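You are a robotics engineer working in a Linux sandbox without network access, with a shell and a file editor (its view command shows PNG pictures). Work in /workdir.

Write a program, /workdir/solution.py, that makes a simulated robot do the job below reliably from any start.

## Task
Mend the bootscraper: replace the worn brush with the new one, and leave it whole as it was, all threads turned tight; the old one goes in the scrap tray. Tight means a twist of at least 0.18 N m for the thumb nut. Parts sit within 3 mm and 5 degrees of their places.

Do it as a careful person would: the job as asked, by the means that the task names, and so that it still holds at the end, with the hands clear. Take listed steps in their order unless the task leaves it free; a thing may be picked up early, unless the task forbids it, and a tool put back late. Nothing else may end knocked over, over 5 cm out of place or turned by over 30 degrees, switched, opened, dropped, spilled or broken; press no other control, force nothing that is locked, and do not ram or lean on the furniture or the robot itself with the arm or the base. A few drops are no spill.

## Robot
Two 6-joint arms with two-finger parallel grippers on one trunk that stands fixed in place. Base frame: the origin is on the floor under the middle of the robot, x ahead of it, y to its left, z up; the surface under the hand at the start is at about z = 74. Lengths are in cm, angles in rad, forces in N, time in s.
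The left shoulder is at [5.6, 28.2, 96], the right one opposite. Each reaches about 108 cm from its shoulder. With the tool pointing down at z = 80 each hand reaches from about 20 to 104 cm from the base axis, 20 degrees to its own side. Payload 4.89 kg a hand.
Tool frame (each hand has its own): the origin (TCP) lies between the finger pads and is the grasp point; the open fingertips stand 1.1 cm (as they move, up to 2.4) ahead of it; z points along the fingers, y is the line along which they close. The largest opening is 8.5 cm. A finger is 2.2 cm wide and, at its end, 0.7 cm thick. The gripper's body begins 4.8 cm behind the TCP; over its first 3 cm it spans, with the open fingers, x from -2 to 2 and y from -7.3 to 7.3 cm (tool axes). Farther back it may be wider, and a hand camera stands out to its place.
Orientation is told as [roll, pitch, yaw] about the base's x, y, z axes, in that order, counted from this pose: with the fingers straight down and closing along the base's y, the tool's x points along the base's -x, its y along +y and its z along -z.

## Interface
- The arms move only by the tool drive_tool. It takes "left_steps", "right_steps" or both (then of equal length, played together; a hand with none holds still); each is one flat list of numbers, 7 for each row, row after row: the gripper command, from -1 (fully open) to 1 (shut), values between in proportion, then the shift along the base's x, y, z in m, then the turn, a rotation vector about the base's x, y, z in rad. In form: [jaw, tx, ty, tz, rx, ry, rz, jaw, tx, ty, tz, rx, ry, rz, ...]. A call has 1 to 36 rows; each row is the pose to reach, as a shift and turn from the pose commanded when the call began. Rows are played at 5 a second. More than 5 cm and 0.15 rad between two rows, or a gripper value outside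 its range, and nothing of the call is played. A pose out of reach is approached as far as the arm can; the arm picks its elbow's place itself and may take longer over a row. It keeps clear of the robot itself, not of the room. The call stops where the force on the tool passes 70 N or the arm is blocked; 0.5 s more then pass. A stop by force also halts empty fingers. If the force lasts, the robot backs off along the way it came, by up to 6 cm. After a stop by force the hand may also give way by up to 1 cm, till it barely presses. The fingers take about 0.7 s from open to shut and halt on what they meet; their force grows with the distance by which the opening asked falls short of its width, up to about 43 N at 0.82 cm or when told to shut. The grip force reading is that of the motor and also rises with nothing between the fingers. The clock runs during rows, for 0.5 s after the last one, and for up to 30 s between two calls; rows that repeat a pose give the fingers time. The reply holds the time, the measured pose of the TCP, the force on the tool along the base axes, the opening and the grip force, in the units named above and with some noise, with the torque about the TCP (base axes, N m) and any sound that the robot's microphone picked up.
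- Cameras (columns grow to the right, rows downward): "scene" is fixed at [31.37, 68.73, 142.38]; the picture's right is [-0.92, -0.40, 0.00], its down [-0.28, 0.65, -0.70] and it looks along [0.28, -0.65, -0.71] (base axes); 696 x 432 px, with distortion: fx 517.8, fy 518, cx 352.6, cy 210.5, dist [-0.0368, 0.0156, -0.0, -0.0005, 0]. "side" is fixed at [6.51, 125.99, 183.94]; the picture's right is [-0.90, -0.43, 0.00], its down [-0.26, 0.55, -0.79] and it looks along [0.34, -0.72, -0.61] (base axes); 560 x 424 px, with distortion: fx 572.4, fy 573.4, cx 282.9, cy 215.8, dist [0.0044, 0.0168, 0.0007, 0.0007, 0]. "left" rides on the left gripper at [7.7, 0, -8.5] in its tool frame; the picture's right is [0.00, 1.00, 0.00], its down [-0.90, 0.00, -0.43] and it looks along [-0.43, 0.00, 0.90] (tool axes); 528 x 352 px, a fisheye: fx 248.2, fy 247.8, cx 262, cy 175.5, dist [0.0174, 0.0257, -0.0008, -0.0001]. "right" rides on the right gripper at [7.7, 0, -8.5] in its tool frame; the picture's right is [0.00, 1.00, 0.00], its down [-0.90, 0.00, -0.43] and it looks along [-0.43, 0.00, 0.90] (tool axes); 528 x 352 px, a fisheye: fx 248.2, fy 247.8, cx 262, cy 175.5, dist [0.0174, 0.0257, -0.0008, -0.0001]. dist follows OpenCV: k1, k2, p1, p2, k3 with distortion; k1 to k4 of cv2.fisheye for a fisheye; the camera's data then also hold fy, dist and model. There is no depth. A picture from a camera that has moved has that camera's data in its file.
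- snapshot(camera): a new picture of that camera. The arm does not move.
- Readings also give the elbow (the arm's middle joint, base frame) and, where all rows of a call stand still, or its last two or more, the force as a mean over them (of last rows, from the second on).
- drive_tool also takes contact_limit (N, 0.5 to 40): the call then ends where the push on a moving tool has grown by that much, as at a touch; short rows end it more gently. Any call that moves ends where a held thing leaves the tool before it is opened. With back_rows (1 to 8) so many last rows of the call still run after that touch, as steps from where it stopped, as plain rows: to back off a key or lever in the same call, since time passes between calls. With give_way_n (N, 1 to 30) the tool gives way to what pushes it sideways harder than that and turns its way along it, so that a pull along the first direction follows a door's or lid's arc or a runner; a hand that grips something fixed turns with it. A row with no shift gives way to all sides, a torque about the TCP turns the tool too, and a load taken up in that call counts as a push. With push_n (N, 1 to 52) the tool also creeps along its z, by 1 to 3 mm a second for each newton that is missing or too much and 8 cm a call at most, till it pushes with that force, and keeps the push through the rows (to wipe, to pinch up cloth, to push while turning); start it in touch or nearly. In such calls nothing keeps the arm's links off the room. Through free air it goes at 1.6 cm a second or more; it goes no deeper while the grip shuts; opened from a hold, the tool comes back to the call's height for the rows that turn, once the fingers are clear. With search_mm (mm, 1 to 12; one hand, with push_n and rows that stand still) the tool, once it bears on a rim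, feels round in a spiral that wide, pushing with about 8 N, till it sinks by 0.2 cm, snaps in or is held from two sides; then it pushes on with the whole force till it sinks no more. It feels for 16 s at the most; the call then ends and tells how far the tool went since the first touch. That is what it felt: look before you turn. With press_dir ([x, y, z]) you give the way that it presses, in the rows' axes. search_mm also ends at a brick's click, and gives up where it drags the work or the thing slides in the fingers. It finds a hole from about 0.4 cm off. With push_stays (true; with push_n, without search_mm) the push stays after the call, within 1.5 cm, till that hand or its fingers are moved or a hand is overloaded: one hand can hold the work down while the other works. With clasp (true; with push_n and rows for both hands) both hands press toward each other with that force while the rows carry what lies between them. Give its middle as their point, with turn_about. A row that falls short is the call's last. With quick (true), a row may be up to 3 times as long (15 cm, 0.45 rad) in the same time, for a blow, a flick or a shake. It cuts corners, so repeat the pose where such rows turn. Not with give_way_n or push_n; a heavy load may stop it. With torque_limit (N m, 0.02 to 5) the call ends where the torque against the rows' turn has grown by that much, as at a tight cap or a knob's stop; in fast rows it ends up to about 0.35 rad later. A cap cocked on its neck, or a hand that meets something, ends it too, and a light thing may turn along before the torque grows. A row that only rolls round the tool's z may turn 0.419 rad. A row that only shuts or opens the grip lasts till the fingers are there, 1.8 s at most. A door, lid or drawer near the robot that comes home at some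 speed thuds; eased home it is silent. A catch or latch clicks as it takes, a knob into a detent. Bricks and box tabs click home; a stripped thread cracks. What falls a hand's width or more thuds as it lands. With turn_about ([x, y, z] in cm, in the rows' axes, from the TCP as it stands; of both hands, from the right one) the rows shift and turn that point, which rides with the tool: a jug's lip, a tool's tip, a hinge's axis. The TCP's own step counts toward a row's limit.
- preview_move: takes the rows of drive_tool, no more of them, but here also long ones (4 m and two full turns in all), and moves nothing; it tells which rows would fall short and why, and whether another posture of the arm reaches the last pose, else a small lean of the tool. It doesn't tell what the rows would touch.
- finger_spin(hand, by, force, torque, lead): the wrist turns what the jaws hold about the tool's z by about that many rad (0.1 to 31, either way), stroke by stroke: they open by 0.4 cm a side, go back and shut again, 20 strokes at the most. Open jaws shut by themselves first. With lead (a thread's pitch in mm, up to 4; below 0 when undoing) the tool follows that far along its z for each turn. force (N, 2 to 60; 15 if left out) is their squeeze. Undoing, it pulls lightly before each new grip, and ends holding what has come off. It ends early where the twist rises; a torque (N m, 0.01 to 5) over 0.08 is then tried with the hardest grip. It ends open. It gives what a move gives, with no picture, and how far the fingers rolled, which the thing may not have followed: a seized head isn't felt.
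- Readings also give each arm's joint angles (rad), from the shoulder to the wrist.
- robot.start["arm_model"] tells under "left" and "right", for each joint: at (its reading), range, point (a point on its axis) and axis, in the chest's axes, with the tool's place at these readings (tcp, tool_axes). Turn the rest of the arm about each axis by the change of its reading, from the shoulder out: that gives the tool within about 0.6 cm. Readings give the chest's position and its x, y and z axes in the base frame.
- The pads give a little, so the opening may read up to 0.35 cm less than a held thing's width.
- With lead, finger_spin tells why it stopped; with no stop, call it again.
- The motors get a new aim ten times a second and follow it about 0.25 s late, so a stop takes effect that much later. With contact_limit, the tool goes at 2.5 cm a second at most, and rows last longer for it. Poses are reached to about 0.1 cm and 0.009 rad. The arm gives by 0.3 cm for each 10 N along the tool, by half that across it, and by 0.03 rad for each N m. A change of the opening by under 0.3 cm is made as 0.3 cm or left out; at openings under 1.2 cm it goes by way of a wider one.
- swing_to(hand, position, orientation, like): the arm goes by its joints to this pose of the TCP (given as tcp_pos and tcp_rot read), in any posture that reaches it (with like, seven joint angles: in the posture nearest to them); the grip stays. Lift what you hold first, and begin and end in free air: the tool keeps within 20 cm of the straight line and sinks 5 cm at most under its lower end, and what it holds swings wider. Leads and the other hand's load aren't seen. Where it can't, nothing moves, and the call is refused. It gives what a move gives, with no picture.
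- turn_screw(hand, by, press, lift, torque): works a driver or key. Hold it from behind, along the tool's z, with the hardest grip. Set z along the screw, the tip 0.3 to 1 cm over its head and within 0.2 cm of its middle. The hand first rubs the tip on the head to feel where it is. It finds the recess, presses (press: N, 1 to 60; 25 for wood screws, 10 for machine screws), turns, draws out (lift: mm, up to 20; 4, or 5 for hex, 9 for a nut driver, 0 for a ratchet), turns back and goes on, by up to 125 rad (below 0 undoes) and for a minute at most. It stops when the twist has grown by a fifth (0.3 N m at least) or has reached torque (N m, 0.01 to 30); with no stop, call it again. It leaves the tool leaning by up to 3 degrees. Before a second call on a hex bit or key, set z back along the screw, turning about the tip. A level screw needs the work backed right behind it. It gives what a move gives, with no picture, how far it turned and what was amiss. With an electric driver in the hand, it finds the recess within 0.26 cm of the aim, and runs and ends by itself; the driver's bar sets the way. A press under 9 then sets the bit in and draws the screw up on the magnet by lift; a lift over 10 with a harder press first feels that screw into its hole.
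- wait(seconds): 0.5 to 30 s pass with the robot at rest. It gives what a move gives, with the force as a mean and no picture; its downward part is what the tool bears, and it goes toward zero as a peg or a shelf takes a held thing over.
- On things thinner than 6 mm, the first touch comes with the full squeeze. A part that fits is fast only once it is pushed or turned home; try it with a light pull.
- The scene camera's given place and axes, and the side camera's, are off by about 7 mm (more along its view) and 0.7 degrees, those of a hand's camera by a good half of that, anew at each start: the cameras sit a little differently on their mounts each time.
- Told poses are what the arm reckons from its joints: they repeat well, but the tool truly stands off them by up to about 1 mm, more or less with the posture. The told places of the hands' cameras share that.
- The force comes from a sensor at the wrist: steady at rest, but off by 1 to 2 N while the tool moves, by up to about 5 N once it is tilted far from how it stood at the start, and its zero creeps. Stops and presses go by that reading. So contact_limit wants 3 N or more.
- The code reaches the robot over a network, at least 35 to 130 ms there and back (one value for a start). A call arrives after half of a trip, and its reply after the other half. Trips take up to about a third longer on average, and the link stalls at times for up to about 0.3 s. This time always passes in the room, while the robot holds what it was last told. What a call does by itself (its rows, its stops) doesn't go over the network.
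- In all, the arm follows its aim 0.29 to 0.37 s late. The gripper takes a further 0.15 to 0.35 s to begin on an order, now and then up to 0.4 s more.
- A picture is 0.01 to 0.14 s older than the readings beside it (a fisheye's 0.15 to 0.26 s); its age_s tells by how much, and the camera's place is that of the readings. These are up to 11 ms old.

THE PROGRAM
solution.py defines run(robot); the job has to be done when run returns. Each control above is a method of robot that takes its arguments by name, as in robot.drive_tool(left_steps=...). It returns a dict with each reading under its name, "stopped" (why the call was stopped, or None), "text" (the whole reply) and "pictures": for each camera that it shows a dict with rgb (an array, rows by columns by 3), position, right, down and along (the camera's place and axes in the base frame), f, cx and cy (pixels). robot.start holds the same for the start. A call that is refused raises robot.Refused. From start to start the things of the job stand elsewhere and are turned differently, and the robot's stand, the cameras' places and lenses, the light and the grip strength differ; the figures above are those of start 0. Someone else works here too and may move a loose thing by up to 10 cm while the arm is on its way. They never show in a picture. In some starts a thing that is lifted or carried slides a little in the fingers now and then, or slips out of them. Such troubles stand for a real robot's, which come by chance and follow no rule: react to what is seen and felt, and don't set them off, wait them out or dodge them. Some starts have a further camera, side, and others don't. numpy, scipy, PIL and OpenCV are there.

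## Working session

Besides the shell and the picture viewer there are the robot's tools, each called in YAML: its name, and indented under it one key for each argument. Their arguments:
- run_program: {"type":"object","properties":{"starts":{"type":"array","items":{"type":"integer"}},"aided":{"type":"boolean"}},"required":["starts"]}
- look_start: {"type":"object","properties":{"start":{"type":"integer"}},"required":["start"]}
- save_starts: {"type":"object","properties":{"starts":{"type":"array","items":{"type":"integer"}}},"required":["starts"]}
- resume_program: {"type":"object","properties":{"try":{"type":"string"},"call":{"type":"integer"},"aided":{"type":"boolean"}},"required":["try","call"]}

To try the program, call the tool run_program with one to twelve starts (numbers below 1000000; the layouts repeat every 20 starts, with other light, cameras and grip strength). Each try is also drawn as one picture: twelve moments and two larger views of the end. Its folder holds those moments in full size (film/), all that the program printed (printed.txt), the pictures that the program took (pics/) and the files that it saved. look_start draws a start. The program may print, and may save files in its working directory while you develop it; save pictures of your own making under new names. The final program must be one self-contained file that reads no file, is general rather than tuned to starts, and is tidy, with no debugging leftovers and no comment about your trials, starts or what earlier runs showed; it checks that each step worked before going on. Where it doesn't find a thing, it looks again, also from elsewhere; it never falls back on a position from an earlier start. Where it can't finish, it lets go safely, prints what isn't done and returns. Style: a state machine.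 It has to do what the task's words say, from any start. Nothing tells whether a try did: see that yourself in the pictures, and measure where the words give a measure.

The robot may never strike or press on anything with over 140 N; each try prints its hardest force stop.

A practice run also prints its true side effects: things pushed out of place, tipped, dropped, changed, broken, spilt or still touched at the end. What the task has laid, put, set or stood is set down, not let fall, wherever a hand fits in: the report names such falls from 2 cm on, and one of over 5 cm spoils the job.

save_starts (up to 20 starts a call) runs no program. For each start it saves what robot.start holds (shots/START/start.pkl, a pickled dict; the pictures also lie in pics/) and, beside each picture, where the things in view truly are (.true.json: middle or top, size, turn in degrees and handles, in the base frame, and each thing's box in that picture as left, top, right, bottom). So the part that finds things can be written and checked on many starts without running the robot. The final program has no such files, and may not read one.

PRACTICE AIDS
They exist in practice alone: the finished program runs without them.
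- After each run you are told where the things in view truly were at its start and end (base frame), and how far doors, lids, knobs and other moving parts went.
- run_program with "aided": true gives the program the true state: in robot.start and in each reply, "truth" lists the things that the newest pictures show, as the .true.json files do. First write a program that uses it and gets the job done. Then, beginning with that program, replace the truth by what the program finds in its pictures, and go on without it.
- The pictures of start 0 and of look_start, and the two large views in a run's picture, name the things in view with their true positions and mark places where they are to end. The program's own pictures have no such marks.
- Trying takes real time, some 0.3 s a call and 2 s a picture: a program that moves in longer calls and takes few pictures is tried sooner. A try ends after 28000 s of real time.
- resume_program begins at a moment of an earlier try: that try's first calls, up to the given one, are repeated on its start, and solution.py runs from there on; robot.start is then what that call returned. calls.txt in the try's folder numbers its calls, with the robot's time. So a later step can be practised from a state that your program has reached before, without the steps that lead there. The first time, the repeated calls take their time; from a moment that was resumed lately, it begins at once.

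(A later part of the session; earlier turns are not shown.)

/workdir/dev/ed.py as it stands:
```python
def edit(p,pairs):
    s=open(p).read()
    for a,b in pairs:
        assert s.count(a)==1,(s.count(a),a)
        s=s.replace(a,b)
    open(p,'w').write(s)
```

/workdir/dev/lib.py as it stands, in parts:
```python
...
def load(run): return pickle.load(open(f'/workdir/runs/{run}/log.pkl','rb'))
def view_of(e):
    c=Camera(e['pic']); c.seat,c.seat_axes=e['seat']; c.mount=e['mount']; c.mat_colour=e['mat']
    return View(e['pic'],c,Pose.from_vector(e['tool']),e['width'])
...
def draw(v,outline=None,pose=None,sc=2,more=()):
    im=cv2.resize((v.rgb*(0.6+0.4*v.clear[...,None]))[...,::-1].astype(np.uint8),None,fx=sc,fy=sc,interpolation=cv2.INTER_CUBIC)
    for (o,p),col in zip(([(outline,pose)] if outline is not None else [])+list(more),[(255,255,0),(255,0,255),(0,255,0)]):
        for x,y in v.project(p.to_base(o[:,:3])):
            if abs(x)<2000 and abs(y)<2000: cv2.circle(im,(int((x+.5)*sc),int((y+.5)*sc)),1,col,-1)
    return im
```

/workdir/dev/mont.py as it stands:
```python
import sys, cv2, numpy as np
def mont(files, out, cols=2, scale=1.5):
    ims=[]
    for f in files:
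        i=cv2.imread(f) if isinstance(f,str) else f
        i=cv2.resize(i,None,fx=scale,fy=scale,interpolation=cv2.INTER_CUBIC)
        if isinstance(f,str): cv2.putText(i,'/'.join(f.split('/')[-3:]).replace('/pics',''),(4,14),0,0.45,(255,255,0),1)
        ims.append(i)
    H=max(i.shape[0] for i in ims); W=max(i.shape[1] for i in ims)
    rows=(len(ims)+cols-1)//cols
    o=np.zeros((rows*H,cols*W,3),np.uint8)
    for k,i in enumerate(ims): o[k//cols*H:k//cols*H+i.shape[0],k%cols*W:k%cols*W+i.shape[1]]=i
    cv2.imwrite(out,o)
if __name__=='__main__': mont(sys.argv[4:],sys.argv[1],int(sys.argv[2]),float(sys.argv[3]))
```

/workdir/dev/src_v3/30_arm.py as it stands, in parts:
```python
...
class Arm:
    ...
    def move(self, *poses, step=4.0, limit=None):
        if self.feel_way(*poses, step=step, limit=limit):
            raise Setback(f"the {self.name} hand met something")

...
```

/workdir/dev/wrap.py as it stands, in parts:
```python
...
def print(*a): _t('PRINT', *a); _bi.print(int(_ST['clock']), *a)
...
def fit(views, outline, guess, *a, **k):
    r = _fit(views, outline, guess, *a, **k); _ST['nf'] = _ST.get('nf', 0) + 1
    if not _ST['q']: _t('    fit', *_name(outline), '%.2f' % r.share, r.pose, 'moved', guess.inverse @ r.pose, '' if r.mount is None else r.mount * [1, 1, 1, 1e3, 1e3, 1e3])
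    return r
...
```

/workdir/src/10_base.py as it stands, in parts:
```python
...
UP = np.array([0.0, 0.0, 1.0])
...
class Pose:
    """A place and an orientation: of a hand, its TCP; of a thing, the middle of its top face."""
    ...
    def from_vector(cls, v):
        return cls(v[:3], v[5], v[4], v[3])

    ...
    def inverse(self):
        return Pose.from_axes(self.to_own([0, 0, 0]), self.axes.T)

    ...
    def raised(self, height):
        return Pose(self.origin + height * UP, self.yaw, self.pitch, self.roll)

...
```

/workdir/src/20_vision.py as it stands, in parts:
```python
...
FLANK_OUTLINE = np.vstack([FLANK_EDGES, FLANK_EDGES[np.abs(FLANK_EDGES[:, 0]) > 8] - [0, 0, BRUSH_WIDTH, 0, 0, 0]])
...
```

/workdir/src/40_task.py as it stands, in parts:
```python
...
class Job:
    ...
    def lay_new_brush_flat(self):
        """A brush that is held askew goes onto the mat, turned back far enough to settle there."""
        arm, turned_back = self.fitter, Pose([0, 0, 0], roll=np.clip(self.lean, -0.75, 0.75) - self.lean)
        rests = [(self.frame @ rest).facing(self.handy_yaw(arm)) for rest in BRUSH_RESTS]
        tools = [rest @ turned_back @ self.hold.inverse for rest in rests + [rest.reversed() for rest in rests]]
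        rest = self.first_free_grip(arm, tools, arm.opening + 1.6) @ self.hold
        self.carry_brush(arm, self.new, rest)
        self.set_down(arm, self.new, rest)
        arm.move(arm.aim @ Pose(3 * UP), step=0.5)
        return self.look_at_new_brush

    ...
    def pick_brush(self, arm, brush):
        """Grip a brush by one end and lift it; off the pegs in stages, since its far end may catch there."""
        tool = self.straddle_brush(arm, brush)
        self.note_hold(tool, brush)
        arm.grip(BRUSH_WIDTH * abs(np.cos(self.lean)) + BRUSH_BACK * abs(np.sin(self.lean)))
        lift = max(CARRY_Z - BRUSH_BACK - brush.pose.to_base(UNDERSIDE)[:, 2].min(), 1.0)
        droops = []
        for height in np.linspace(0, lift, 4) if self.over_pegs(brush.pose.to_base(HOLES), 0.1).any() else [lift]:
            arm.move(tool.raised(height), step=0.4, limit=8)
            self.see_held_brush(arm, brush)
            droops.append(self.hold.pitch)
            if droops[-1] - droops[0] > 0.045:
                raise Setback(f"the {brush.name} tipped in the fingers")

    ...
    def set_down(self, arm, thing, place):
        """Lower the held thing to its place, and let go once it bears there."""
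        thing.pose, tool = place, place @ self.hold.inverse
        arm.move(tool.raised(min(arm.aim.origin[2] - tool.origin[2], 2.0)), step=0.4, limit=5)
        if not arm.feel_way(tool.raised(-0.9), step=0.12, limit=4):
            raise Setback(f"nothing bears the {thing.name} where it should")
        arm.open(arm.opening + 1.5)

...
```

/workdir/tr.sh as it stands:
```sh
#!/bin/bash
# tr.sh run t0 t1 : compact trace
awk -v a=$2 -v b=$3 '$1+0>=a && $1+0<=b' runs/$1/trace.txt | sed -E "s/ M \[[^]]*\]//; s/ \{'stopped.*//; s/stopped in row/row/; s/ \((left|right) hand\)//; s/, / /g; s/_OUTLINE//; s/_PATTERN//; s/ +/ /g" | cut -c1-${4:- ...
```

```bash
cd /workdir && ./tr.sh 022_start115 455 484 190; echo ...; ./tr.sh 022_start115 725 790 190 | grep -v search
```

```text
 456.6 #4 drive r 3 [61.78 -16.93 89.51] [-0.003 0.03 1.644] F [0.6 0.1 -0.2] w 8.52 0.0 
 458.3 #5 drive r 5 [60.92 -6.96 99.0] [0.0 0.004 1.642] F [0.6 -0.1 0.2] w 8.52 0.1 
 459.4 look 0 right [60.92 -6.97 98.99 | 0.0 0.2 94.08]
 459.4 search FRAME 0.86 [60.68 -2.98 76.60 | 0.0 0.0 93.00]
 459.4 best BOARD 0.94 n1 [60.73 -2.98 76.60 | -0.0 -0.0 94.10] moved [-0.00 -0.05 -0.00 | -0.0 -0.0 1.10]
 460.9 #8 drive r 3 [60.84 -5.28 91.49] [-0.002 -0.002 1.642] F [0.7 0.4 0.8] w 8.52 0.0 
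 461.9 look 1 right [60.84 -5.30 91.51 | -0.1 -0.1 94.08]
 461.9 best BOARD 0.94 n1 [60.71 -2.96 76.60 | 0.0 0.0 -85.96] moved [-0.02 -0.02 0.00 | 0.0 0.0 -0.06]
 461.9 > find right new brush
 464.0 #11 drive r 6 [62.08 -22.4 98.96] [0.0 -0.002 1.642] F [0.5 0.8 0.1] w 8.52 0.1 
 465.1 look 2 right [62.09 -22.39 98.96 | 0.0 -0.1 94.08]
 465.1 search NEW_BRUSHS 0.36 [59.00 -15.60 77.20 | 0.0 0.0 165.00]
 465.1 search NEW_BRUSHS 0.47 [59.00 -15.60 77.20 | 0.0 0.0 165.00]
 465.1 search NEW_BRUSHS 0.35 [60.60 -15.60 77.20 | 0.0 0.0 165.00]
 466.3 #14 drive r 2 [62.09 -22.39 98.96] [0.0 -0.002 1.642] F [0.1 0.4 0.0] w 8.52 0.0 
 467.4 look 3 right [62.09 -22.39 98.96 | 0.0 -0.1 94.08]
 467.4 search NEW_BRUSHS 0.71 [67.00 -3.60 77.20 | 0.0 0.0 81.00]
 467.4 search NEW_BRUSHS 0.53 [53.80 -1.20 77.20 | 0.0 0.0 126.00]
 467.4 search NEW_BRUSHS 0.92 [60.20 -8.40 77.20 | 0.0 0.0 96.00]
 469.1 #17 drive r 4 [59.82 -12.41 98.99] [0.002 0.002 1.676] F [0.5 -0.1 0.5] w 8.52 0.1 
 470.1 look 4 right [59.83 -12.44 99.00 | 0.1 0.1 96.03]
 470.1 search NEW_BRUSHS 0.71 [55.40 -2.88 77.20 | 0.0 0.0 111.00]
 470.1 search NEW_BRUSHS 0.47 [58.20 -9.28 77.20 | 0.0 0.0 138.00]
 470.1 search NEW_BRUSHS 0.96 [60.20 -8.48 77.20 | 0.0 0.0 96.00]
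 470.1 best FLANK 0.96 n1 [60.27 -8.98 80.75 | 22.9 0.1 95.18] moved [-0.50 -0.01 1.15 | 22.9 0.1 -0.82]
 470.1 >> fit_new_brush
 470.1 > pick_brush right new brush
 470.1 > straddle_brush right new brush
 472.5 #20 drive r 4 [62.98 -17.53 89.52] [0.005 0.001 1.66] F [0.5 0.2 1.2] w 3.76 0.0 
 475.1 #21 drive r 6 co6 [62.94 -17.54 85.32] [0.401 0.004 1.662] F [-0.5 -0.1 2.1] w 3.76 0.0 
 476.2 look 5 right [62.94 -17.55 85.33 | 23.0 0.2 95.23]
 476.2 best FLANK 1.00 n1 [60.28 -9.01 80.72 | 22.9 -0.1 95.05] moved [-0.03 -0.01 -0.03 | -0.0 -0.3 -0.01]
 479.4 #24 drive r 12 co5 [61.4 -17.69 81.5] [0.401 0.002 1.662] F [-0.2 -0.3 1.2] w 3.76 0.0 
 481.4 #25 drive r 3 [61.41 -17.7 81.5] [0.401 0.002 1.662] F [-0.4 -0.6 1.4] w 1.6 42.5 
 483.8 #26 drive r 11 co8 [61.63 -17.73 83.99] [0.393 0.007 1.642] F [2.6 -0.6 -1.0] w 1.64 42.4 row 9: TOUCH
 483.8 PRINT fit_new_brush: the right hand met something
...
 727.5 #195 drive r 13 co5 [59.85 -18.19 81.61] [0.033 -0.005 1.597] F [0.6 0.6 0.9] w 3.8 0.1 
 729.2 #196 drive r 3 [59.84 -18.19 81.6] [0.027 0.0 1.597] F [-0.1 0.0 1.0] w 1.6 42.7 
 732.1 #197 drive r 11 co8 [59.85 -18.13 85.22] [0.031 0.002 1.595] F [0.2 -0.2 -0.8] w 1.6 43.1 
 733.2 TRUTH new brush [58.3 -9.3 82.4] 91.0 88
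 733.2 look 42 right [59.85 -18.13 85.22 | 1.8 0.0 91.39]
 733.2 best FLANK 1.00 n1 [59.52 -9.26 84.48 | 1.8 -1.1 91.37] moved [0.08 0.09 0.16 | -0.0 -1.2 0.02]
 733.2 hold [8.93 0.09 -3.15 | 0.0 -1.1 0.02]
 733.2 >> lay_new_brush_flat
 733.2 > carry_brush right new brush [62.24 -25.95 76.20 | 47.0 -0.0 3.99]
 740.1 #200 drive r 15 co6 [59.29 -30.09 85.21] [0.002 0.019 1.492] F [0.5 -0.2 -0.6] w 1.6 42.8 
 741.2 TRUTH new brush [58.8 -21.2 82.2] 86.0 90
 741.2 look 43 right [59.30 -30.09 85.20 | 0.1 1.1 85.49]
 741.2 best FLANK 1.00 n1 [59.91 -21.24 84.23 | 0.1 0.3 85.49] moved [0.01 0.09 -0.05 | -0.0 0.3 0.01]
 741.2 hold [8.93 0.09 -3.20 | -0.0 -0.8 0.01]
 746.6 #203 drive r 15 co6 [51.56 -33.75 85.22] [-0.002 0.009 0.857] F [0.7 -0.1 -0.7] w 1.6 42.6 
 747.7 TRUTH new brush [56.4 -26.3 82.3] 49.0 90
 747.7 look 44 right [51.56 -33.75 85.21 | -0.1 0.5 49.22]
 747.7 best FLANK 1.00 n1 [57.29 -26.97 84.44 | -0.1 -0.4 49.23] moved [-0.01 0.09 0.10 | 0.0 -0.1 0.01]
 747.7 hold [8.92 0.09 -3.09 | -0.0 -0.9 0.01]
 751.6 #206 drive r 15 co6 [52.1 -28.33 85.15] [0.005 0.014 0.216] F [-0.2 -0.3 -0.4] w 1.6 42.9 
 752.7 TRUTH new brush [60.5 -25.3 82.2] 12.0 90
 752.7 look 45 right [52.10 -28.34 85.15 | 0.2 0.8 12.38]
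 752.7 best FLANK 1.00 n1 [60.75 -26.34 84.22 | 0.2 -0.0 12.37] moved [0.01 0.10 -0.11 | 0.0 0.1 0.00]
 752.7 hold [8.93 0.10 -3.20 | 0.0 -0.8 0.00]
 754.8 #209 drive r 5 co6 [53.34 -26.65 85.25] [0.002 0.019 0.072] F [-0.3 0.0 -0.4] w 1.6 42.3 
 755.9 TRUTH new brush [62.1 -24.8 82.3] 4.0 90
 755.9 look 46 right [53.35 -26.65 85.26 | 0.1 1.1 4.13]
 755.9 best FLANK 0.94 n1 [62.21 -25.91 84.28 | 0.1 0.2 4.13] moved [0.01 0.09 -0.01 | -0.0 -0.1 0.00]
 755.9 hold [8.94 0.09 -3.21 | -0.0 -0.9 0.00]
 755.9 > set_down right new brush [62.24 -25.95 76.20 | 47.0 -0.0 3.99]
 760.0 #212 drive r 15 co5 [53.55 -29.11 80.42] [0.817 0.014 0.082] F [2.6 1.4 3.5] w 1.6 43.4 row 15: TOUCH
 760.0 PRINT lay_new_brush_flat: the right hand met something
 762.9 #213 drive r 12 co4 [53.51 -29.06 78.6] [0.818 0.01 0.082] F [3.3 1.9 4.9] w 1.6 43.1 row 12: TOUCH
 764.6 #214 drive r 3 [53.5 -29.06 78.6] [0.818 0.01 0.082] F [3.0 1.7 4.0] w 3.12 0.0 
 764.6 >> look_at_new_brush
 764.6 > locate_frame right
 764.6 > find right scraper
 766.3 #215 drive r 5 [53.5 -29.11 89.52] [0.818 0.01 0.082] F [2.2 1.2 3.6] w 3.12 0.1 
 770.2 #216 drive r 16 [60.96 -7.05 98.98] [0.002 0.003 1.641] F [-0.3 0.0 0.5] w 8.52 0.0 
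 771.3 TRUTH new brush [61.9 -22.8 76.6] 4.0 95
 771.3 look 47 right [60.95 -7.05 98.99 | 0.1 0.2 93.91]
 771.3 best BOARD 1.00 n1 [60.68 -2.95 76.60 | -0.0 -0.0 93.99] moved [0.05 -0.05 0.00 | -0.0 -0.0 0.99]
 772.7 #219 drive r 3 [60.83 -5.26 91.49] [0.002 0.003 1.639] F [0.3 0.0 0.9] w 8.52 0.0 
 773.8 look 48 right [60.85 -5.27 91.51 | 0.1 0.2 93.91]
 773.8 best BOARD 1.00 n1 [60.65 -2.99 76.60 | 0.0 0.0 -86.06] moved [0.03 -0.03 0.00 | 0.0 0.0 -0.05]
 773.8 > find right new brush
 777.6 #222 drive r 15 [58.24 -26.27 99.01] [0.0 0.002 0.064] F [0.1 0.5 0.7] w 8.52 0.0 
 778.7 look 49 right [58.25 -26.26 99.00 | -0.1 0.1 3.78]
 779.9 #225 drive r 2 [57.75 -23.36 99.01] [-0.002 0.003 0.057] F [0.1 -0.5 0.7] w 8.52 0.1 
 781.0 look 50 right [57.75 -23.37 99.02 | -0.1 0.2 3.27]
 781.0 best FLANK 1.00 n1 [61.92 -23.80 78.88 | -1.6 1.2 4.39] moved [0.53 0.12 -0.72 | -1.6 1.2 1.39]
 781.0 >> fit_new_brush
 781.0 > pick_brush right new brush
 781.0 > straddle_brush right new brush
 782.7 #228 drive r 4 [53.12 -24.35 89.5] [0.0 0.003 0.078] F [0.2 0.4 0.8] w 3.76 0.0 
 785.8 #229 drive r 7 co6 [53.21 -24.35 83.96] [-0.024 0.004 0.079] F [-0.2 0.2 1.5] w 3.76 0.1 
 786.9 TRUTH new brush [56.0 -22.2 76.6] 4.0 95
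 786.9 look 51 right [53.21 -24.35 83.97 | -1.4 0.2 4.53]
 786.9 best FLANK 0.36 n27 [61.96 -24.27 78.88 | 0.5 1.2 4.17] moved [-0.00 -0.47 -0.02 | 2.1 0.0 -0.21]
 786.9 PRINT fit_new_brush: the new brush isn't where it was
 786.9 >> look_at_new_brush
 786.9 > locate_frame right
 786.9 > find right scraper
 789.8 #232 drive r 3 [53.18 -24.33 89.5] [-0.024 0.002 0.079] F [0.2 0.4 -0.8] w 3.76 0.0 
```

```bash
cd /workdir && python3 - <<'E'
import sys; sys.path.insert(0,'dev')
from ed import edit
edit('src/40_task.py',[
('''        self.set_down(arm, self.new, rest)
''','''        arm.move(rest.raised(3) @ self.hold.inverse, step=1.0)
        self.set_down(arm, self.new, rest)
'''),
('arm.move(tool.raised(height), step=0.4, limit=8)','arm.move(tool @ Pose(height / tool.axes[2, 2] * UP), step=0.4, limit=8)'),
])
E
./build.sh dev/wrap.py dev/resume.py; grep -n "PRINT" runs/018_start108/trace.txt | head -3; grep -B3 -A2 -m1 "lost what" runs/018_start108/trace.txt | cut -c1-200
```

```text
1437 solution.py
156: 461.8 PRINT scrap_worn_brush: the left hand lost what it held
237: 558.9 PRINT look_at_worn_brush: the worn brush wasn't found
312: 649.0 PRINT look_at_worn_brush: the worn brush wasn't found
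 458.8   hold [8.82 0.02 -0.74 | 0.0 -0.6 -0.02]
 458.8 > carry_brush left worn brush [53.43 13.03 76.60 | -0.0 0.0 2.28]
 461.8  #117 drive l 15 co6 [50.86, -1.65, 82.81] [0.002, 0.011, -1.574] F [-2.2, -0.8, 2.3] M [0.13, -0.02, 0.0] w 0.94 6.2 stopped in row 6 (left hand): the held thing left the tool {'stopped in row
 461.8 PRINT scrap_worn_brush: the left hand lost what it held
 464.1  #118 drive l 3  [50.82, -1.56, 82.92] [0.002, 0.011, -1.574] F [-0.2, -0.9, -0.6] M [0.14, -0.03, 0.01] w 2.48 0.0  
 464.1 >> look_at_worn_brush
```

resume_program:
  try: "021_start115"
  call: 171
  aided: true

```text
start 115: the program ran to its end; ended at 793 s after 219 calls; force stops 0; side effects: none; picture: runs/023_start115/film.png
truly, at the start (base frame, cm): scraper frame middle [60.7, -3.0, 79.8], turned -86.0 degrees; new brush middle [55.3, -28.5, 76.6], turned 20.0 degrees; thumb nut middle [61.6, -14.5, 79.0], turned -86.0 degrees; worn brush middle [60.7, -3.0, 78.6], turned -86.0 degrees; scrap tray top [59.6, 28.3, 75.0], turned -2.0 degrees; scrap tray middle [59.6, 28.3, 75.9], turned -2.0 degrees; scraper leaflet middle [87.3, -6.1, 87.3], turned -90.0 degrees; scraper kit board middle [58.7, 2.3, 74.3], turned -92.0 degrees
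truly, at the end (base frame, cm): scraper frame middle [60.7, -3.0, 79.8], turned -86.0 degrees; new brush middle [60.7, -3.0, 78.6], turned 94.0 degrees; thumb nut middle [55.5, -15.9, 77.4], turned -86.0 degrees; worn brush middle [59.6, 28.2, 77.0], turned -2.0 degrees; scrap tray top [59.7, 28.3, 75.0], turned -2.0 degrees; scrap tray middle [59.7, 28.3, 75.9], turned -2.0 degrees; scraper kit board middle [58.7, 2.3, 74.3], turned -92.0 degrees; scraper leaflet middle [87.3, -6.1, 87.3], turned -90.0 degrees
542 fit_new_brush: the new brush isn't where it was
592 fit_new_brush: the right hand lost what it held
636 lay_new_brush_flat: the right hand met something
793 Not done: the nut isn't tightened on the new brush
```

```bash
cd /workdir && ./tr.sh 023_start115 476 660 190 | grep -v -E "search|best END|best BOARD" | cut -c1-170
```

```text
 476.0 look 5 right [62.93 -17.58 85.36 | 22.5 -0.1 95.23]
 476.0 best FLANK 1.00 n1 [60.28 -9.00 80.75 | 22.5 -0.2 95.07] moved [-0.07 0.00 0.00 | -0.0 -0.5 0.25]
 479.2 #24 drive r 12 co5 [61.43 -17.74 81.56] [0.394 -0.002 1.662] F [-0.5 -0.1 1.2] w 3.76 0.1 
 481.1 #25 drive r 3 [61.44 -17.75 81.56] [0.394 -0.002 1.662] F [-0.2 -0.1 1.6] w 1.6 42.8 
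 484.0 #26 drive r 11 co8 [62.9 -17.59 85.12] [0.392 0.002 1.661] F [-0.8 -0.1 -0.4] w 1.6 42.7 
 485.1 TRUTH new brush [59.8 -9.0 82.8] 95.0 67
 485.1 look 6 right [62.90 -17.59 85.12 | 22.5 0.1 95.17]
 485.1 best FLANK 1.00 n1 [61.66 -8.86 84.26 | 22.5 -0.3 95.01] moved [0.00 0.09 -0.07 | 0.0 -0.2 -0.00]
 485.1 hold [8.82 0.09 -3.35 | -0.0 -0.4 -0.00]
 485.1 >> lay_new_brush_flat
 485.1 > carry_brush right new brush [62.30 -25.93 76.20 | 47.0 -0.0 4.03]
 492.6 #29 drive r 18 co6 [59.37 -29.98 85.29] [0.005 0.005 1.492] F [0.9 0.4 -1.2] w 1.6 43.1 
 493.7 TRUTH new brush [58.9 -21.1 82.2] 85.0 89
 493.7 look 7 right [59.37 -29.99 85.30 | 0.2 0.2 85.49]
 493.7 best FLANK 1.00 n1 [59.97 -21.18 84.23 | 0.2 0.4 85.49] moved [0.03 0.09 -0.09 | -0.0 0.6 0.01]
 493.7 hold [8.83 0.09 -3.44 | -0.0 0.1 0.01]
 499.1 #32 drive r 15 co6 [51.73 -33.63 85.31] [0.002 -0.006 0.852] F [-0.1 0.0 -0.8] w 1.6 42.3 
 500.1 TRUTH new brush [56.6 -26.2 82.3] 49.0 89
 500.1 look 8 right [51.73 -33.64 85.30 | 0.1 -0.3 48.82]
 500.1 best FLANK 1.00 n1 [57.49 -26.92 84.31 | 0.1 -0.1 48.82] moved [0.01 0.09 -0.01 | 0.0 0.1 -0.00]
 500.1 hold [8.84 0.09 -3.45 | 0.0 0.2 -0.00]
 504.2 #35 drive r 15 co6 [52.21 -28.33 85.31] [0.002 -0.005 0.215] F [0.3 -0.3 -0.5] w 1.6 43.2 
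 505.3 TRUTH new brush [60.6 -25.3 82.3] 12.0 89
 505.3 look 9 right [52.21 -28.32 85.31 | 0.1 -0.2 12.32]
 505.3 best FLANK 1.00 n1 [60.85 -26.34 84.23 | 0.1 0.1 12.31] moved [0.01 0.08 -0.06 | -0.0 0.1 -0.01]
 505.3 hold [8.85 0.08 -3.50 | 0.0 0.3 -0.01]
 507.4 #38 drive r 5 co6 [53.45 -26.64 85.36] [0.002 -0.009 0.07] F [0.0 -0.1 -0.5] w 1.6 42.8 
 508.4 TRUTH new brush [62.2 -24.9 82.4] 4.0 89
 508.4 look 10 right [53.44 -26.64 85.35 | 0.1 -0.5 4.01]
 508.4 best FLANK 0.98 n1 [62.27 -25.93 84.35 | 0.1 -0.3 4.02] moved [-0.01 0.09 0.03 | 0.0 -0.1 0.01]
 508.4 hold [8.84 0.09 -3.48 | -0.0 0.2 0.01]
 510.9 #41 drive r 8 [53.62 -29.14 81.49] [0.818 0.0 0.063] F [2.5 1.7 3.0] w 1.6 42.3 
 510.9 > set_down right new brush [62.30 -25.93 76.20 | 47.0 -0.0 4.03]
 512.4 #42 drive r 4 co5 [53.61 -29.11 80.45] [0.817 0.0 0.063] F [2.3 1.3 2.8] w 1.6 42.6 
 515.6 #43 drive r 13 co4 [53.63 -29.16 79.34] [0.826 -0.011 0.063] F [2.7 1.3 3.7] w 1.6 43.0 row 13: TOUCH
 517.3 #44 drive r 3 [53.64 -29.16 79.36] [0.824 -0.002 0.063] F [2.8 1.4 4.2] w 3.12 0.0 
 519.4 #45 drive r 7 [53.81 -31.34 81.37] [0.824 -0.002 0.063] F [3.0 1.8 3.9] w 3.12 0.1 
 519.4 >> look_at_new_brush
 519.4 > locate_frame right
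 519.4 > find right scraper
 520.9 #46 drive r 4 [53.75 -31.33 89.51] [0.822 -0.002 0.063] F [2.8 1.6 3.6] w 3.12 0.2 
 524.8 #47 drive r 16 [61.02 -6.95 99.02] [-0.005 0.014 1.636] F [0.1 -0.3 0.4] w 8.52 0.1 
 525.9 TRUTH new brush [61.7 -22.9 76.6] 7.0 95
 525.9 look 11 right [61.01 -6.95 99.02 | -0.3 0.8 93.62]
 527.3 #50 drive r 3 [60.86 -5.22 91.48] [-0.003 0.002 1.634] F [0.2 -0.1 0.9] w 8.52 0.1 
 528.4 look 12 right [60.87 -5.24 91.49 | -0.2 0.1 93.62]
 528.4 > find right new brush
 532.2 #53 drive r 15 [58.36 -26.17 98.92] [-0.002 0.007 0.074] F [0.0 0.4 0.5] w 8.52 0.0 
 533.3 look 13 right [58.35 -26.17 98.93 | -0.1 0.3 4.30]
 534.5 #56 drive r 2 [57.42 -23.55 99.01] [-0.002 0.007 0.099] F [0.5 0.0 0.1] w 8.52 0.1 
 535.6 look 14 right [57.42 -23.56 99.01 | -0.1 0.4 5.67]
 535.6 best FLANK 1.00 n1 [61.82 -23.80 78.92 | -0.6 1.3 7.37] moved [0.42 0.09 -0.68 | -0.6 1.3 1.37]
 535.6 >> fit_new_brush
 535.6 > pick_brush right new brush
 535.6 > straddle_brush right new brush
 537.9 #59 drive r 4 [53.11 -24.89 89.5] [-0.007 0.002 0.129] F [0.5 0.7 1.5] w 3.8 0.0 
 541.0 #60 drive r 7 co6 [53.09 -24.88 84.01] [-0.007 0.002 0.129] F [0.5 -0.2 1.1] w 3.8 0.1 
 542.1 TRUTH new brush [55.8 -22.0 76.6] 6.0 95
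 542.1 look 15 right [53.10 -24.89 84.01 | -0.4 0.1 7.39]
 542.1 best FLANK 0.30 n27 [61.83 -23.88 78.92 | -0.6 1.6 6.27] moved [-0.00 -0.08 -0.00 | -0.0 0.3 -1.10]
 542.1 PRINT fit_new_brush: the new brush isn't where it was
 542.1 >> look_at_new_brush
 542.1 > locate_frame right
 542.1 > find right scraper
 544.9 #63 drive r 3 [53.13 -24.87 89.52] [-0.014 0.002 0.129] F [-0.3 0.3 -0.1] w 3.8 0.0 
 548.4 #64 drive r 14 [60.94 -7.01 99.02] [-0.005 0.003 1.639] F [0.4 -0.5 -0.1] w 8.52 0.0 
 549.5 look 16 right [60.94 -7.02 99.02 | -0.3 0.1 93.91]
 550.9 #67 drive r 3 [60.85 -5.22 91.5] [-0.005 0.003 1.639] F [0.5 0.0 0.5] w 8.52 0.0 
 552.0 look 17 right [60.86 -5.23 91.51 | -0.3 0.1 93.91]
 552.0 > find right new brush
 555.7 #70 drive r 14 [57.7 -23.52 99.0] [0.002 -0.002 0.134] F [0.6 0.5 0.9] w 8.52 0.0 
 556.8 look 18 right [57.70 -23.50 99.00 | 0.0 -0.1 7.16]
 558.0 #73 drive r 2 [57.7 -23.5 99.0] [0.0 -0.002 0.125] F [0.4 0.5 0.3] w 8.52 0.0 
 559.1 look 19 right [57.70 -23.50 99.00 | 0.0 -0.1 7.16]
 562.8 #76 drive r 14 [56.91 -5.42 98.99] [0.0 0.002 1.679] F [0.5 -0.5 0.8] w 8.52 0.2 
 563.9 look 20 right [56.92 -5.44 99.00 | 0.0 0.1 96.20]
 565.5 #79 drive r 4 [55.93 -6.1 89.46] [0.003 0.002 1.831] F [0.3 0.4 1.2] w 8.52 0.1 
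 566.6 look 21 right [55.93 -6.10 89.46 | 0.2 0.1 104.91]
 572.6 #82 drive r 8 [62.18 -27.02 106.01] [0.0 -0.002 1.7] F [0.6 0.4 0.0] w 8.52 0.0 
 573.6 look 22 right [62.18 -27.01 105.97 | 0.0 -0.1 97.40]
 577.5 #85 drive r 15 [52.06 -23.1 99.07] [-0.002 0.002 0.107] F [1.1 -0.5 0.8] w 8.52 0.1 
 578.6 look 23 right [52.06 -23.11 99.06 | -0.1 0.1 6.13]
 578.6 best FLANK 1.00 n1 [55.91 -22.91 78.80 | -2.2 0.3 5.73] moved [0.33 0.09 -0.80 | -2.2 0.3 -0.27]
 578.6 >> fit_new_brush
 578.6 > pick_brush right new brush
 578.6 > straddle_brush right new brush
 580.9 #88 drive r 4 [47.12 -23.62 89.51] [0.005 0.0 0.098] F [0.4 0.2 0.9] w 3.8 0.0 
 584.1 #89 drive r 7 co6 [47.13 -23.59 83.72] [-0.033 -0.002 0.098] F [-0.1 0.0 0.9] w 3.8 0.0 
 585.2 look 24 right [47.13 -23.59 83.73 | -1.9 -0.1 5.61]
 585.2 best FLANK 0.97 n1 [55.92 -22.89 78.65 | -2.2 0.2 5.78] moved [0.01 0.03 -0.15 | -0.0 -0.1 0.04]
 588.4 #92 drive r 12 co5 [47.14 -23.71 79.58] [-0.033 -0.002 0.098] F [0.1 0.1 1.3] w 3.8 0.0 
 590.3 #93 drive r 3 [47.16 -23.71 79.6] [-0.04 0.002 0.105] F [0.0 -0.7 1.0] w 1.6 42.8 
 592.6 #94 drive r 16 co8 [47.18 -23.63 82.87] [-0.04 0.002 0.105] F [0.2 0.3 0.1] w 0.0 32.1 row 9: the held thing left the tool
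 592.6 PRINT fit_new_brush: the right hand lost what it held
 594.3 #95 drive r 3 [47.19 -23.64 82.88] [-0.04 0.002 0.105] F [0.3 0.6 -0.2] w 1.48 0.1 
 594.3 >> look_at_new_brush
 594.3 > locate_frame right
 594.3 > find right scraper
 595.8 #96 drive r 4 [47.21 -23.64 89.51] [-0.04 0.002 0.105] F [-0.2 0.4 -0.1] w 1.48 0.2 
 599.3 #97 drive r 14 [60.97 -6.93 99.02] [0.002 0.0 1.644] F [-0.2 -0.4 0.4] w 8.48 0.0 
 600.4 TRUTH new brush [55.5 -21.8 76.6] 7.0 95
 600.4 look 25 right [60.96 -6.94 99.02 | 0.1 0.0 94.08]
 601.8 #100 drive r 3 [60.9 -5.28 91.47] [0.002 0.0 1.642] F [0.5 0.1 1.3] w 8.48 0.0 
 602.9 look 26 right [60.91 -5.28 91.49 | 0.1 0.0 94.08]
 602.9 > find right new brush
 606.5 #103 drive r 14 [51.89 -22.54 99.05] [-0.005 -0.001 0.101] F [0.9 0.9 0.4] w 8.48 0.0 
 607.5 look 27 right [51.88 -22.52 98.93 | -0.3 0.0 5.90]
 607.5 best FLANK 1.00 n1 [55.59 -22.78 78.90 | -0.5 1.1 7.32] moved [0.57 0.13 -0.70 | -0.5 1.1 1.32]
 607.5 >> fit_new_brush
 607.5 > pick_brush right new brush
 607.5 > straddle_brush right new brush
 609.9 #106 drive r 4 [46.88 -23.9 89.54] [0.003 -0.002 0.129] F [0.6 0.6 1.4] w 3.8 0.0 
 613.0 #107 drive r 7 co6 [46.88 -23.89 83.96] [-0.004 0.003 0.129] F [0.5 0.2 1.1] w 3.8 0.0 
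 614.0 look 28 right [46.87 -23.89 83.96 | -0.2 0.2 7.39]
 614.0 best FLANK 0.93 n27 [55.62 -22.72 78.60 | -0.4 0.8 7.41] moved [0.05 0.06 -0.31 | 0.0 -0.2 0.08]
 618.8 #110 drive r 13 co5 [46.93 -23.85 79.67] [-0.009 -0.004 0.129] F [-0.1 0.6 1.1] w 3.8 0.2 
 620.7 #111 drive r 3 [46.92 -23.85 79.67] [-0.01 -0.003 0.127] F [-0.9 -0.2 1.9] w 1.6 42.6 
 624.6 #112 drive r 16 co8 [46.87 -23.86 85.51] [-0.01 0.0 0.129] F [0.2 0.0 -0.8] w 1.6 42.9 
 625.7 TRUTH new brush [55.4 -21.6 82.4] 7.0 92
 625.7 look 29 right [46.86 -23.86 85.50 | -0.6 0.0 7.39]
 625.7 best FLANK 0.95 n10 [54.32 -22.78 86.84 | -0.6 -13.7 7.51] moved [-1.28 0.10 2.35 | 0.0 -14.5 -0.01]
 625.7 hold [8.11 0.10 -0.99 | -0.0 -13.7 -0.02]
 625.7 >> lay_new_brush_flat
 625.7 > carry_brush right new brush [62.33 -25.94 76.20 | 47.0 0.0 3.99]
 630.9 #115 drive r 12 co6 [54.7 -26.62 84.81] [0.002 0.239 0.073] F [-0.9 0.5 -0.2] w 1.6 42.2 
 632.0 TRUTH new brush [62.2 -24.9 79.4] 4.0 90
 632.0 look 30 right [54.70 -26.61 84.81 | 0.1 13.7 4.18]
 632.0 best FLANK 0.94 n1 [62.22 -25.98 84.24 | 0.1 -1.1 4.14] moved [-0.10 0.08 -0.09 | 0.0 -1.1 -0.01]
 632.0 hold [8.08 0.08 -1.09 | 0.0 -14.8 -0.01]
 634.8 #118 drive r 9 [55.03 -28.81 81.35] [0.836 0.164 0.252] F [3.1 0.9 4.6] w 1.6 42.5 
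 634.8 > set_down right new brush [62.33 -25.94 76.20 | 47.0 0.0 3.99]
 636.2 #119 drive r 4 co5 [54.96 -28.82 80.53] [0.841 0.15 0.265] F [1.9 1.7 3.8] w 1.6 42.5 row 4: TOUCH
 636.2 PRINT lay_new_brush_flat: the right hand met something
 637.7 #120 drive r 12 co4 [54.96 -28.83 80.18] [0.846 0.14 0.264] F [2.0 1.6 4.6] w 1.6 43.2 row 5: TOUCH
 639.8 #121 drive r 3 [54.97 -28.82 80.19] [0.843 0.152 0.265] F [1.5 1.2 5.1] w 3.12 0.2 
 639.8 >> look_at_new_brush
 639.8 > locate_frame right
 639.8 > find right scraper
 641.5 #122 drive r 5 [54.93 -28.84 89.51] [0.841 0.152 0.264] F [2.7 1.0 3.9] w 3.12 0.0 
 645.2 #123 drive r 15 [60.98 -6.95 99.03] [-0.002 0.007 1.635] F [0.4 -0.7 0.3] w 8.52 0.1 
 646.3 TRUTH new brush [61.8 -22.0 76.6] 13.0 95
 646.3 look 31 right [61.00 -6.96 99.02 | 0.0 0.4 93.62]
 647.7 #126 drive r 3 [60.84 -5.21 91.51] [0.0 0.007 1.634] F [0.6 -0.1 1.2] w 8.52 0.0 
 648.8 look 32 right [60.85 -5.21 91.53 | 0.0 0.4 93.62]
 648.8 > find right new brush
 652.6 #129 drive r 15 [58.37 -26.25 98.96] [-0.004 0.003 0.065] F [0.2 0.8 0.5] w 8.52 0.0 
 653.7 look 33 right [58.38 -26.23 98.96 | -0.2 0.2 3.72]
 655.2 #132 drive r 3 [57.49 -23.19 98.97] [-0.005 0.002 0.21] F [0.7 -0.2 1.0] w 8.52 0.0 
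 656.3 look 34 right [57.47 -23.16 98.97 | -0.3 0.1 11.92]
 656.3 best FLANK 1.00 n1 [62.09 -22.92 78.96 | -0.1 1.4 12.64] moved [0.37 0.16 -0.64 | -0.1 1.4 0.64]
 656.3 >> fit_new_brush
 656.3 > pick_brush right new brush
 656.3 > straddle_brush right new brush
 658.0 #135 drive r 4 [53.47 -24.83 89.51] [0.002 -0.002 0.216] F [0.6 0.7 1.1] w 3.8 0.0 
```

```bash
cd /workdir && cat > dev/f4.py <<'E'
from lib import *
ims=[]
for a in sys.argv[1:]:
    run,ii=a.split(':'); L=load(run)
    for i in map(int,ii.split(',')):
        e=L[i]; v=view_of(e); nm,share,pv,gs,slack=e['fits'][-1]
        p=Pose.from_vector(pv); g=Pose.from_vector(gs[0])
        print(run,i,share,v.tool.inverse@p,'guess',v.tool.inverse@g)
        for gg in gs[:12]:
            f=fit([v],FLANK_OUTLINE,Pose.from_vector(gg),slack,spans=(0.7,0.45,0.22,0.11,0.06),shade=0.25); print('    %.2f'%f.share,v.tool.inverse@f.pose)
        ims.append(draw(v,FLANK_OUTLINE,p,3,more=[(FLANK_OUTLINE,g)])[200:1056,500:1100])
mont(ims,'/workdir/v/a.png',4,1)
E
cd dev && python3 f4.py 023_start115:29,28,10
```

```text
023_start115 29 0.9464285714285714 [7.54 0.10 1.34 | 0.0 -13.7 -0.02] guess [8.79 -0.00 -1.03 | 0.0 0.8 0.00]
    0.80 [8.73 0.11 -1.04 | 0.0 0.3 -0.01]
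    0.80 [8.73 0.11 -1.04 | -0.3 0.3 -0.00]
    0.80 [8.73 0.10 -1.04 | 0.4 0.3 -0.01]
    0.88 [7.65 0.10 -1.70 | 0.0 3.8 -0.01]
    0.86 [7.65 0.10 -1.72 | -0.3 4.0 -0.03]
    0.89 [7.65 0.11 -1.69 | 0.4 3.8 0.01]
    0.35 [9.48 0.10 -1.07 | 0.0 -0.2 -0.01]
    0.35 [9.47 0.10 -1.07 | -0.3 -0.2 -0.00]
    0.35 [9.48 0.10 -1.07 | 0.4 -0.2 -0.01]
    0.95 [7.54 0.10 1.34 | 0.0 -13.7 -0.02]
    0.95 [7.54 0.12 1.33 | -0.3 -13.7 0.07]
    0.93 [7.54 0.08 1.34 | 0.4 -13.7 -0.10]
023_start115 28 0.9272727272727272 [8.84 0.05 -5.34 | -0.2 0.7 0.02] guess [8.80 -0.01 -5.03 | -0.2 0.9 -0.07]
    0.93 [8.84 0.05 -5.34 | -0.2 0.7 0.02]
    0.93 [8.84 0.05 -5.32 | -2.5 0.6 0.02]
    0.91 [8.85 0.05 -5.33 | 2.1 0.7 0.02]
    0.82 [8.02 0.05 -5.33 | -0.2 0.8 0.03]
    0.82 [8.01 0.06 -5.32 | -2.5 0.7 0.03]
    0.82 [8.01 0.05 -5.33 | 2.1 0.8 0.03]
    0.73 [10.14 0.05 -5.35 | -0.2 0.7 0.00]
    0.71 [10.13 0.05 -5.34 | -2.5 0.7 0.00]
    0.74 [10.14 0.05 -5.34 | 2.1 0.7 0.00]
    0.82 [8.02 0.05 -5.33 | -0.2 0.7 0.03]
    0.82 [8.01 0.06 -5.31 | -2.5 0.7 0.03]
    0.82 [8.01 0.05 -5.32 | 2.1 0.7 0.03]
023_start115 10 0.98 [8.85 0.09 -1.08 | -0.0 0.2 0.01] guess [8.86 0.00 -1.10 | -0.0 0.3 -0.00]
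    0.98 [8.85 0.09 -1.08 | -0.0 0.2 0.01]
    0.98 [8.85 0.09 -1.08 | -0.3 0.2 0.01]
    0.98 [8.85 0.09 -1.08 | 0.3 0.3 0.01]
    0.55 [7.82 0.08 -1.09 | -0.0 0.2 -0.01]
    0.55 [7.82 0.09 -1.09 | -0.3 0.1 -0.01]
    0.55 [7.82 0.09 -1.08 | 0.3 0.1 -0.00]
    0.00 [9.66 0.00 -1.11 | -0.0 0.3 -0.00]
    0.00 [9.66 0.00 -1.11 | -0.3 0.3 -0.00]
    0.00 [9.66 0.00 -1.11 | 0.3 0.3 -0.00]
    0.91 [7.66 0.11 1.21 | -0.0 -14.2 -0.00]
    0.91 [7.67 0.12 1.19 | -0.4 -14.2 0.08]
    0.91 [7.66 0.09 1.22 | 0.3 -14.2 -0.09]
```

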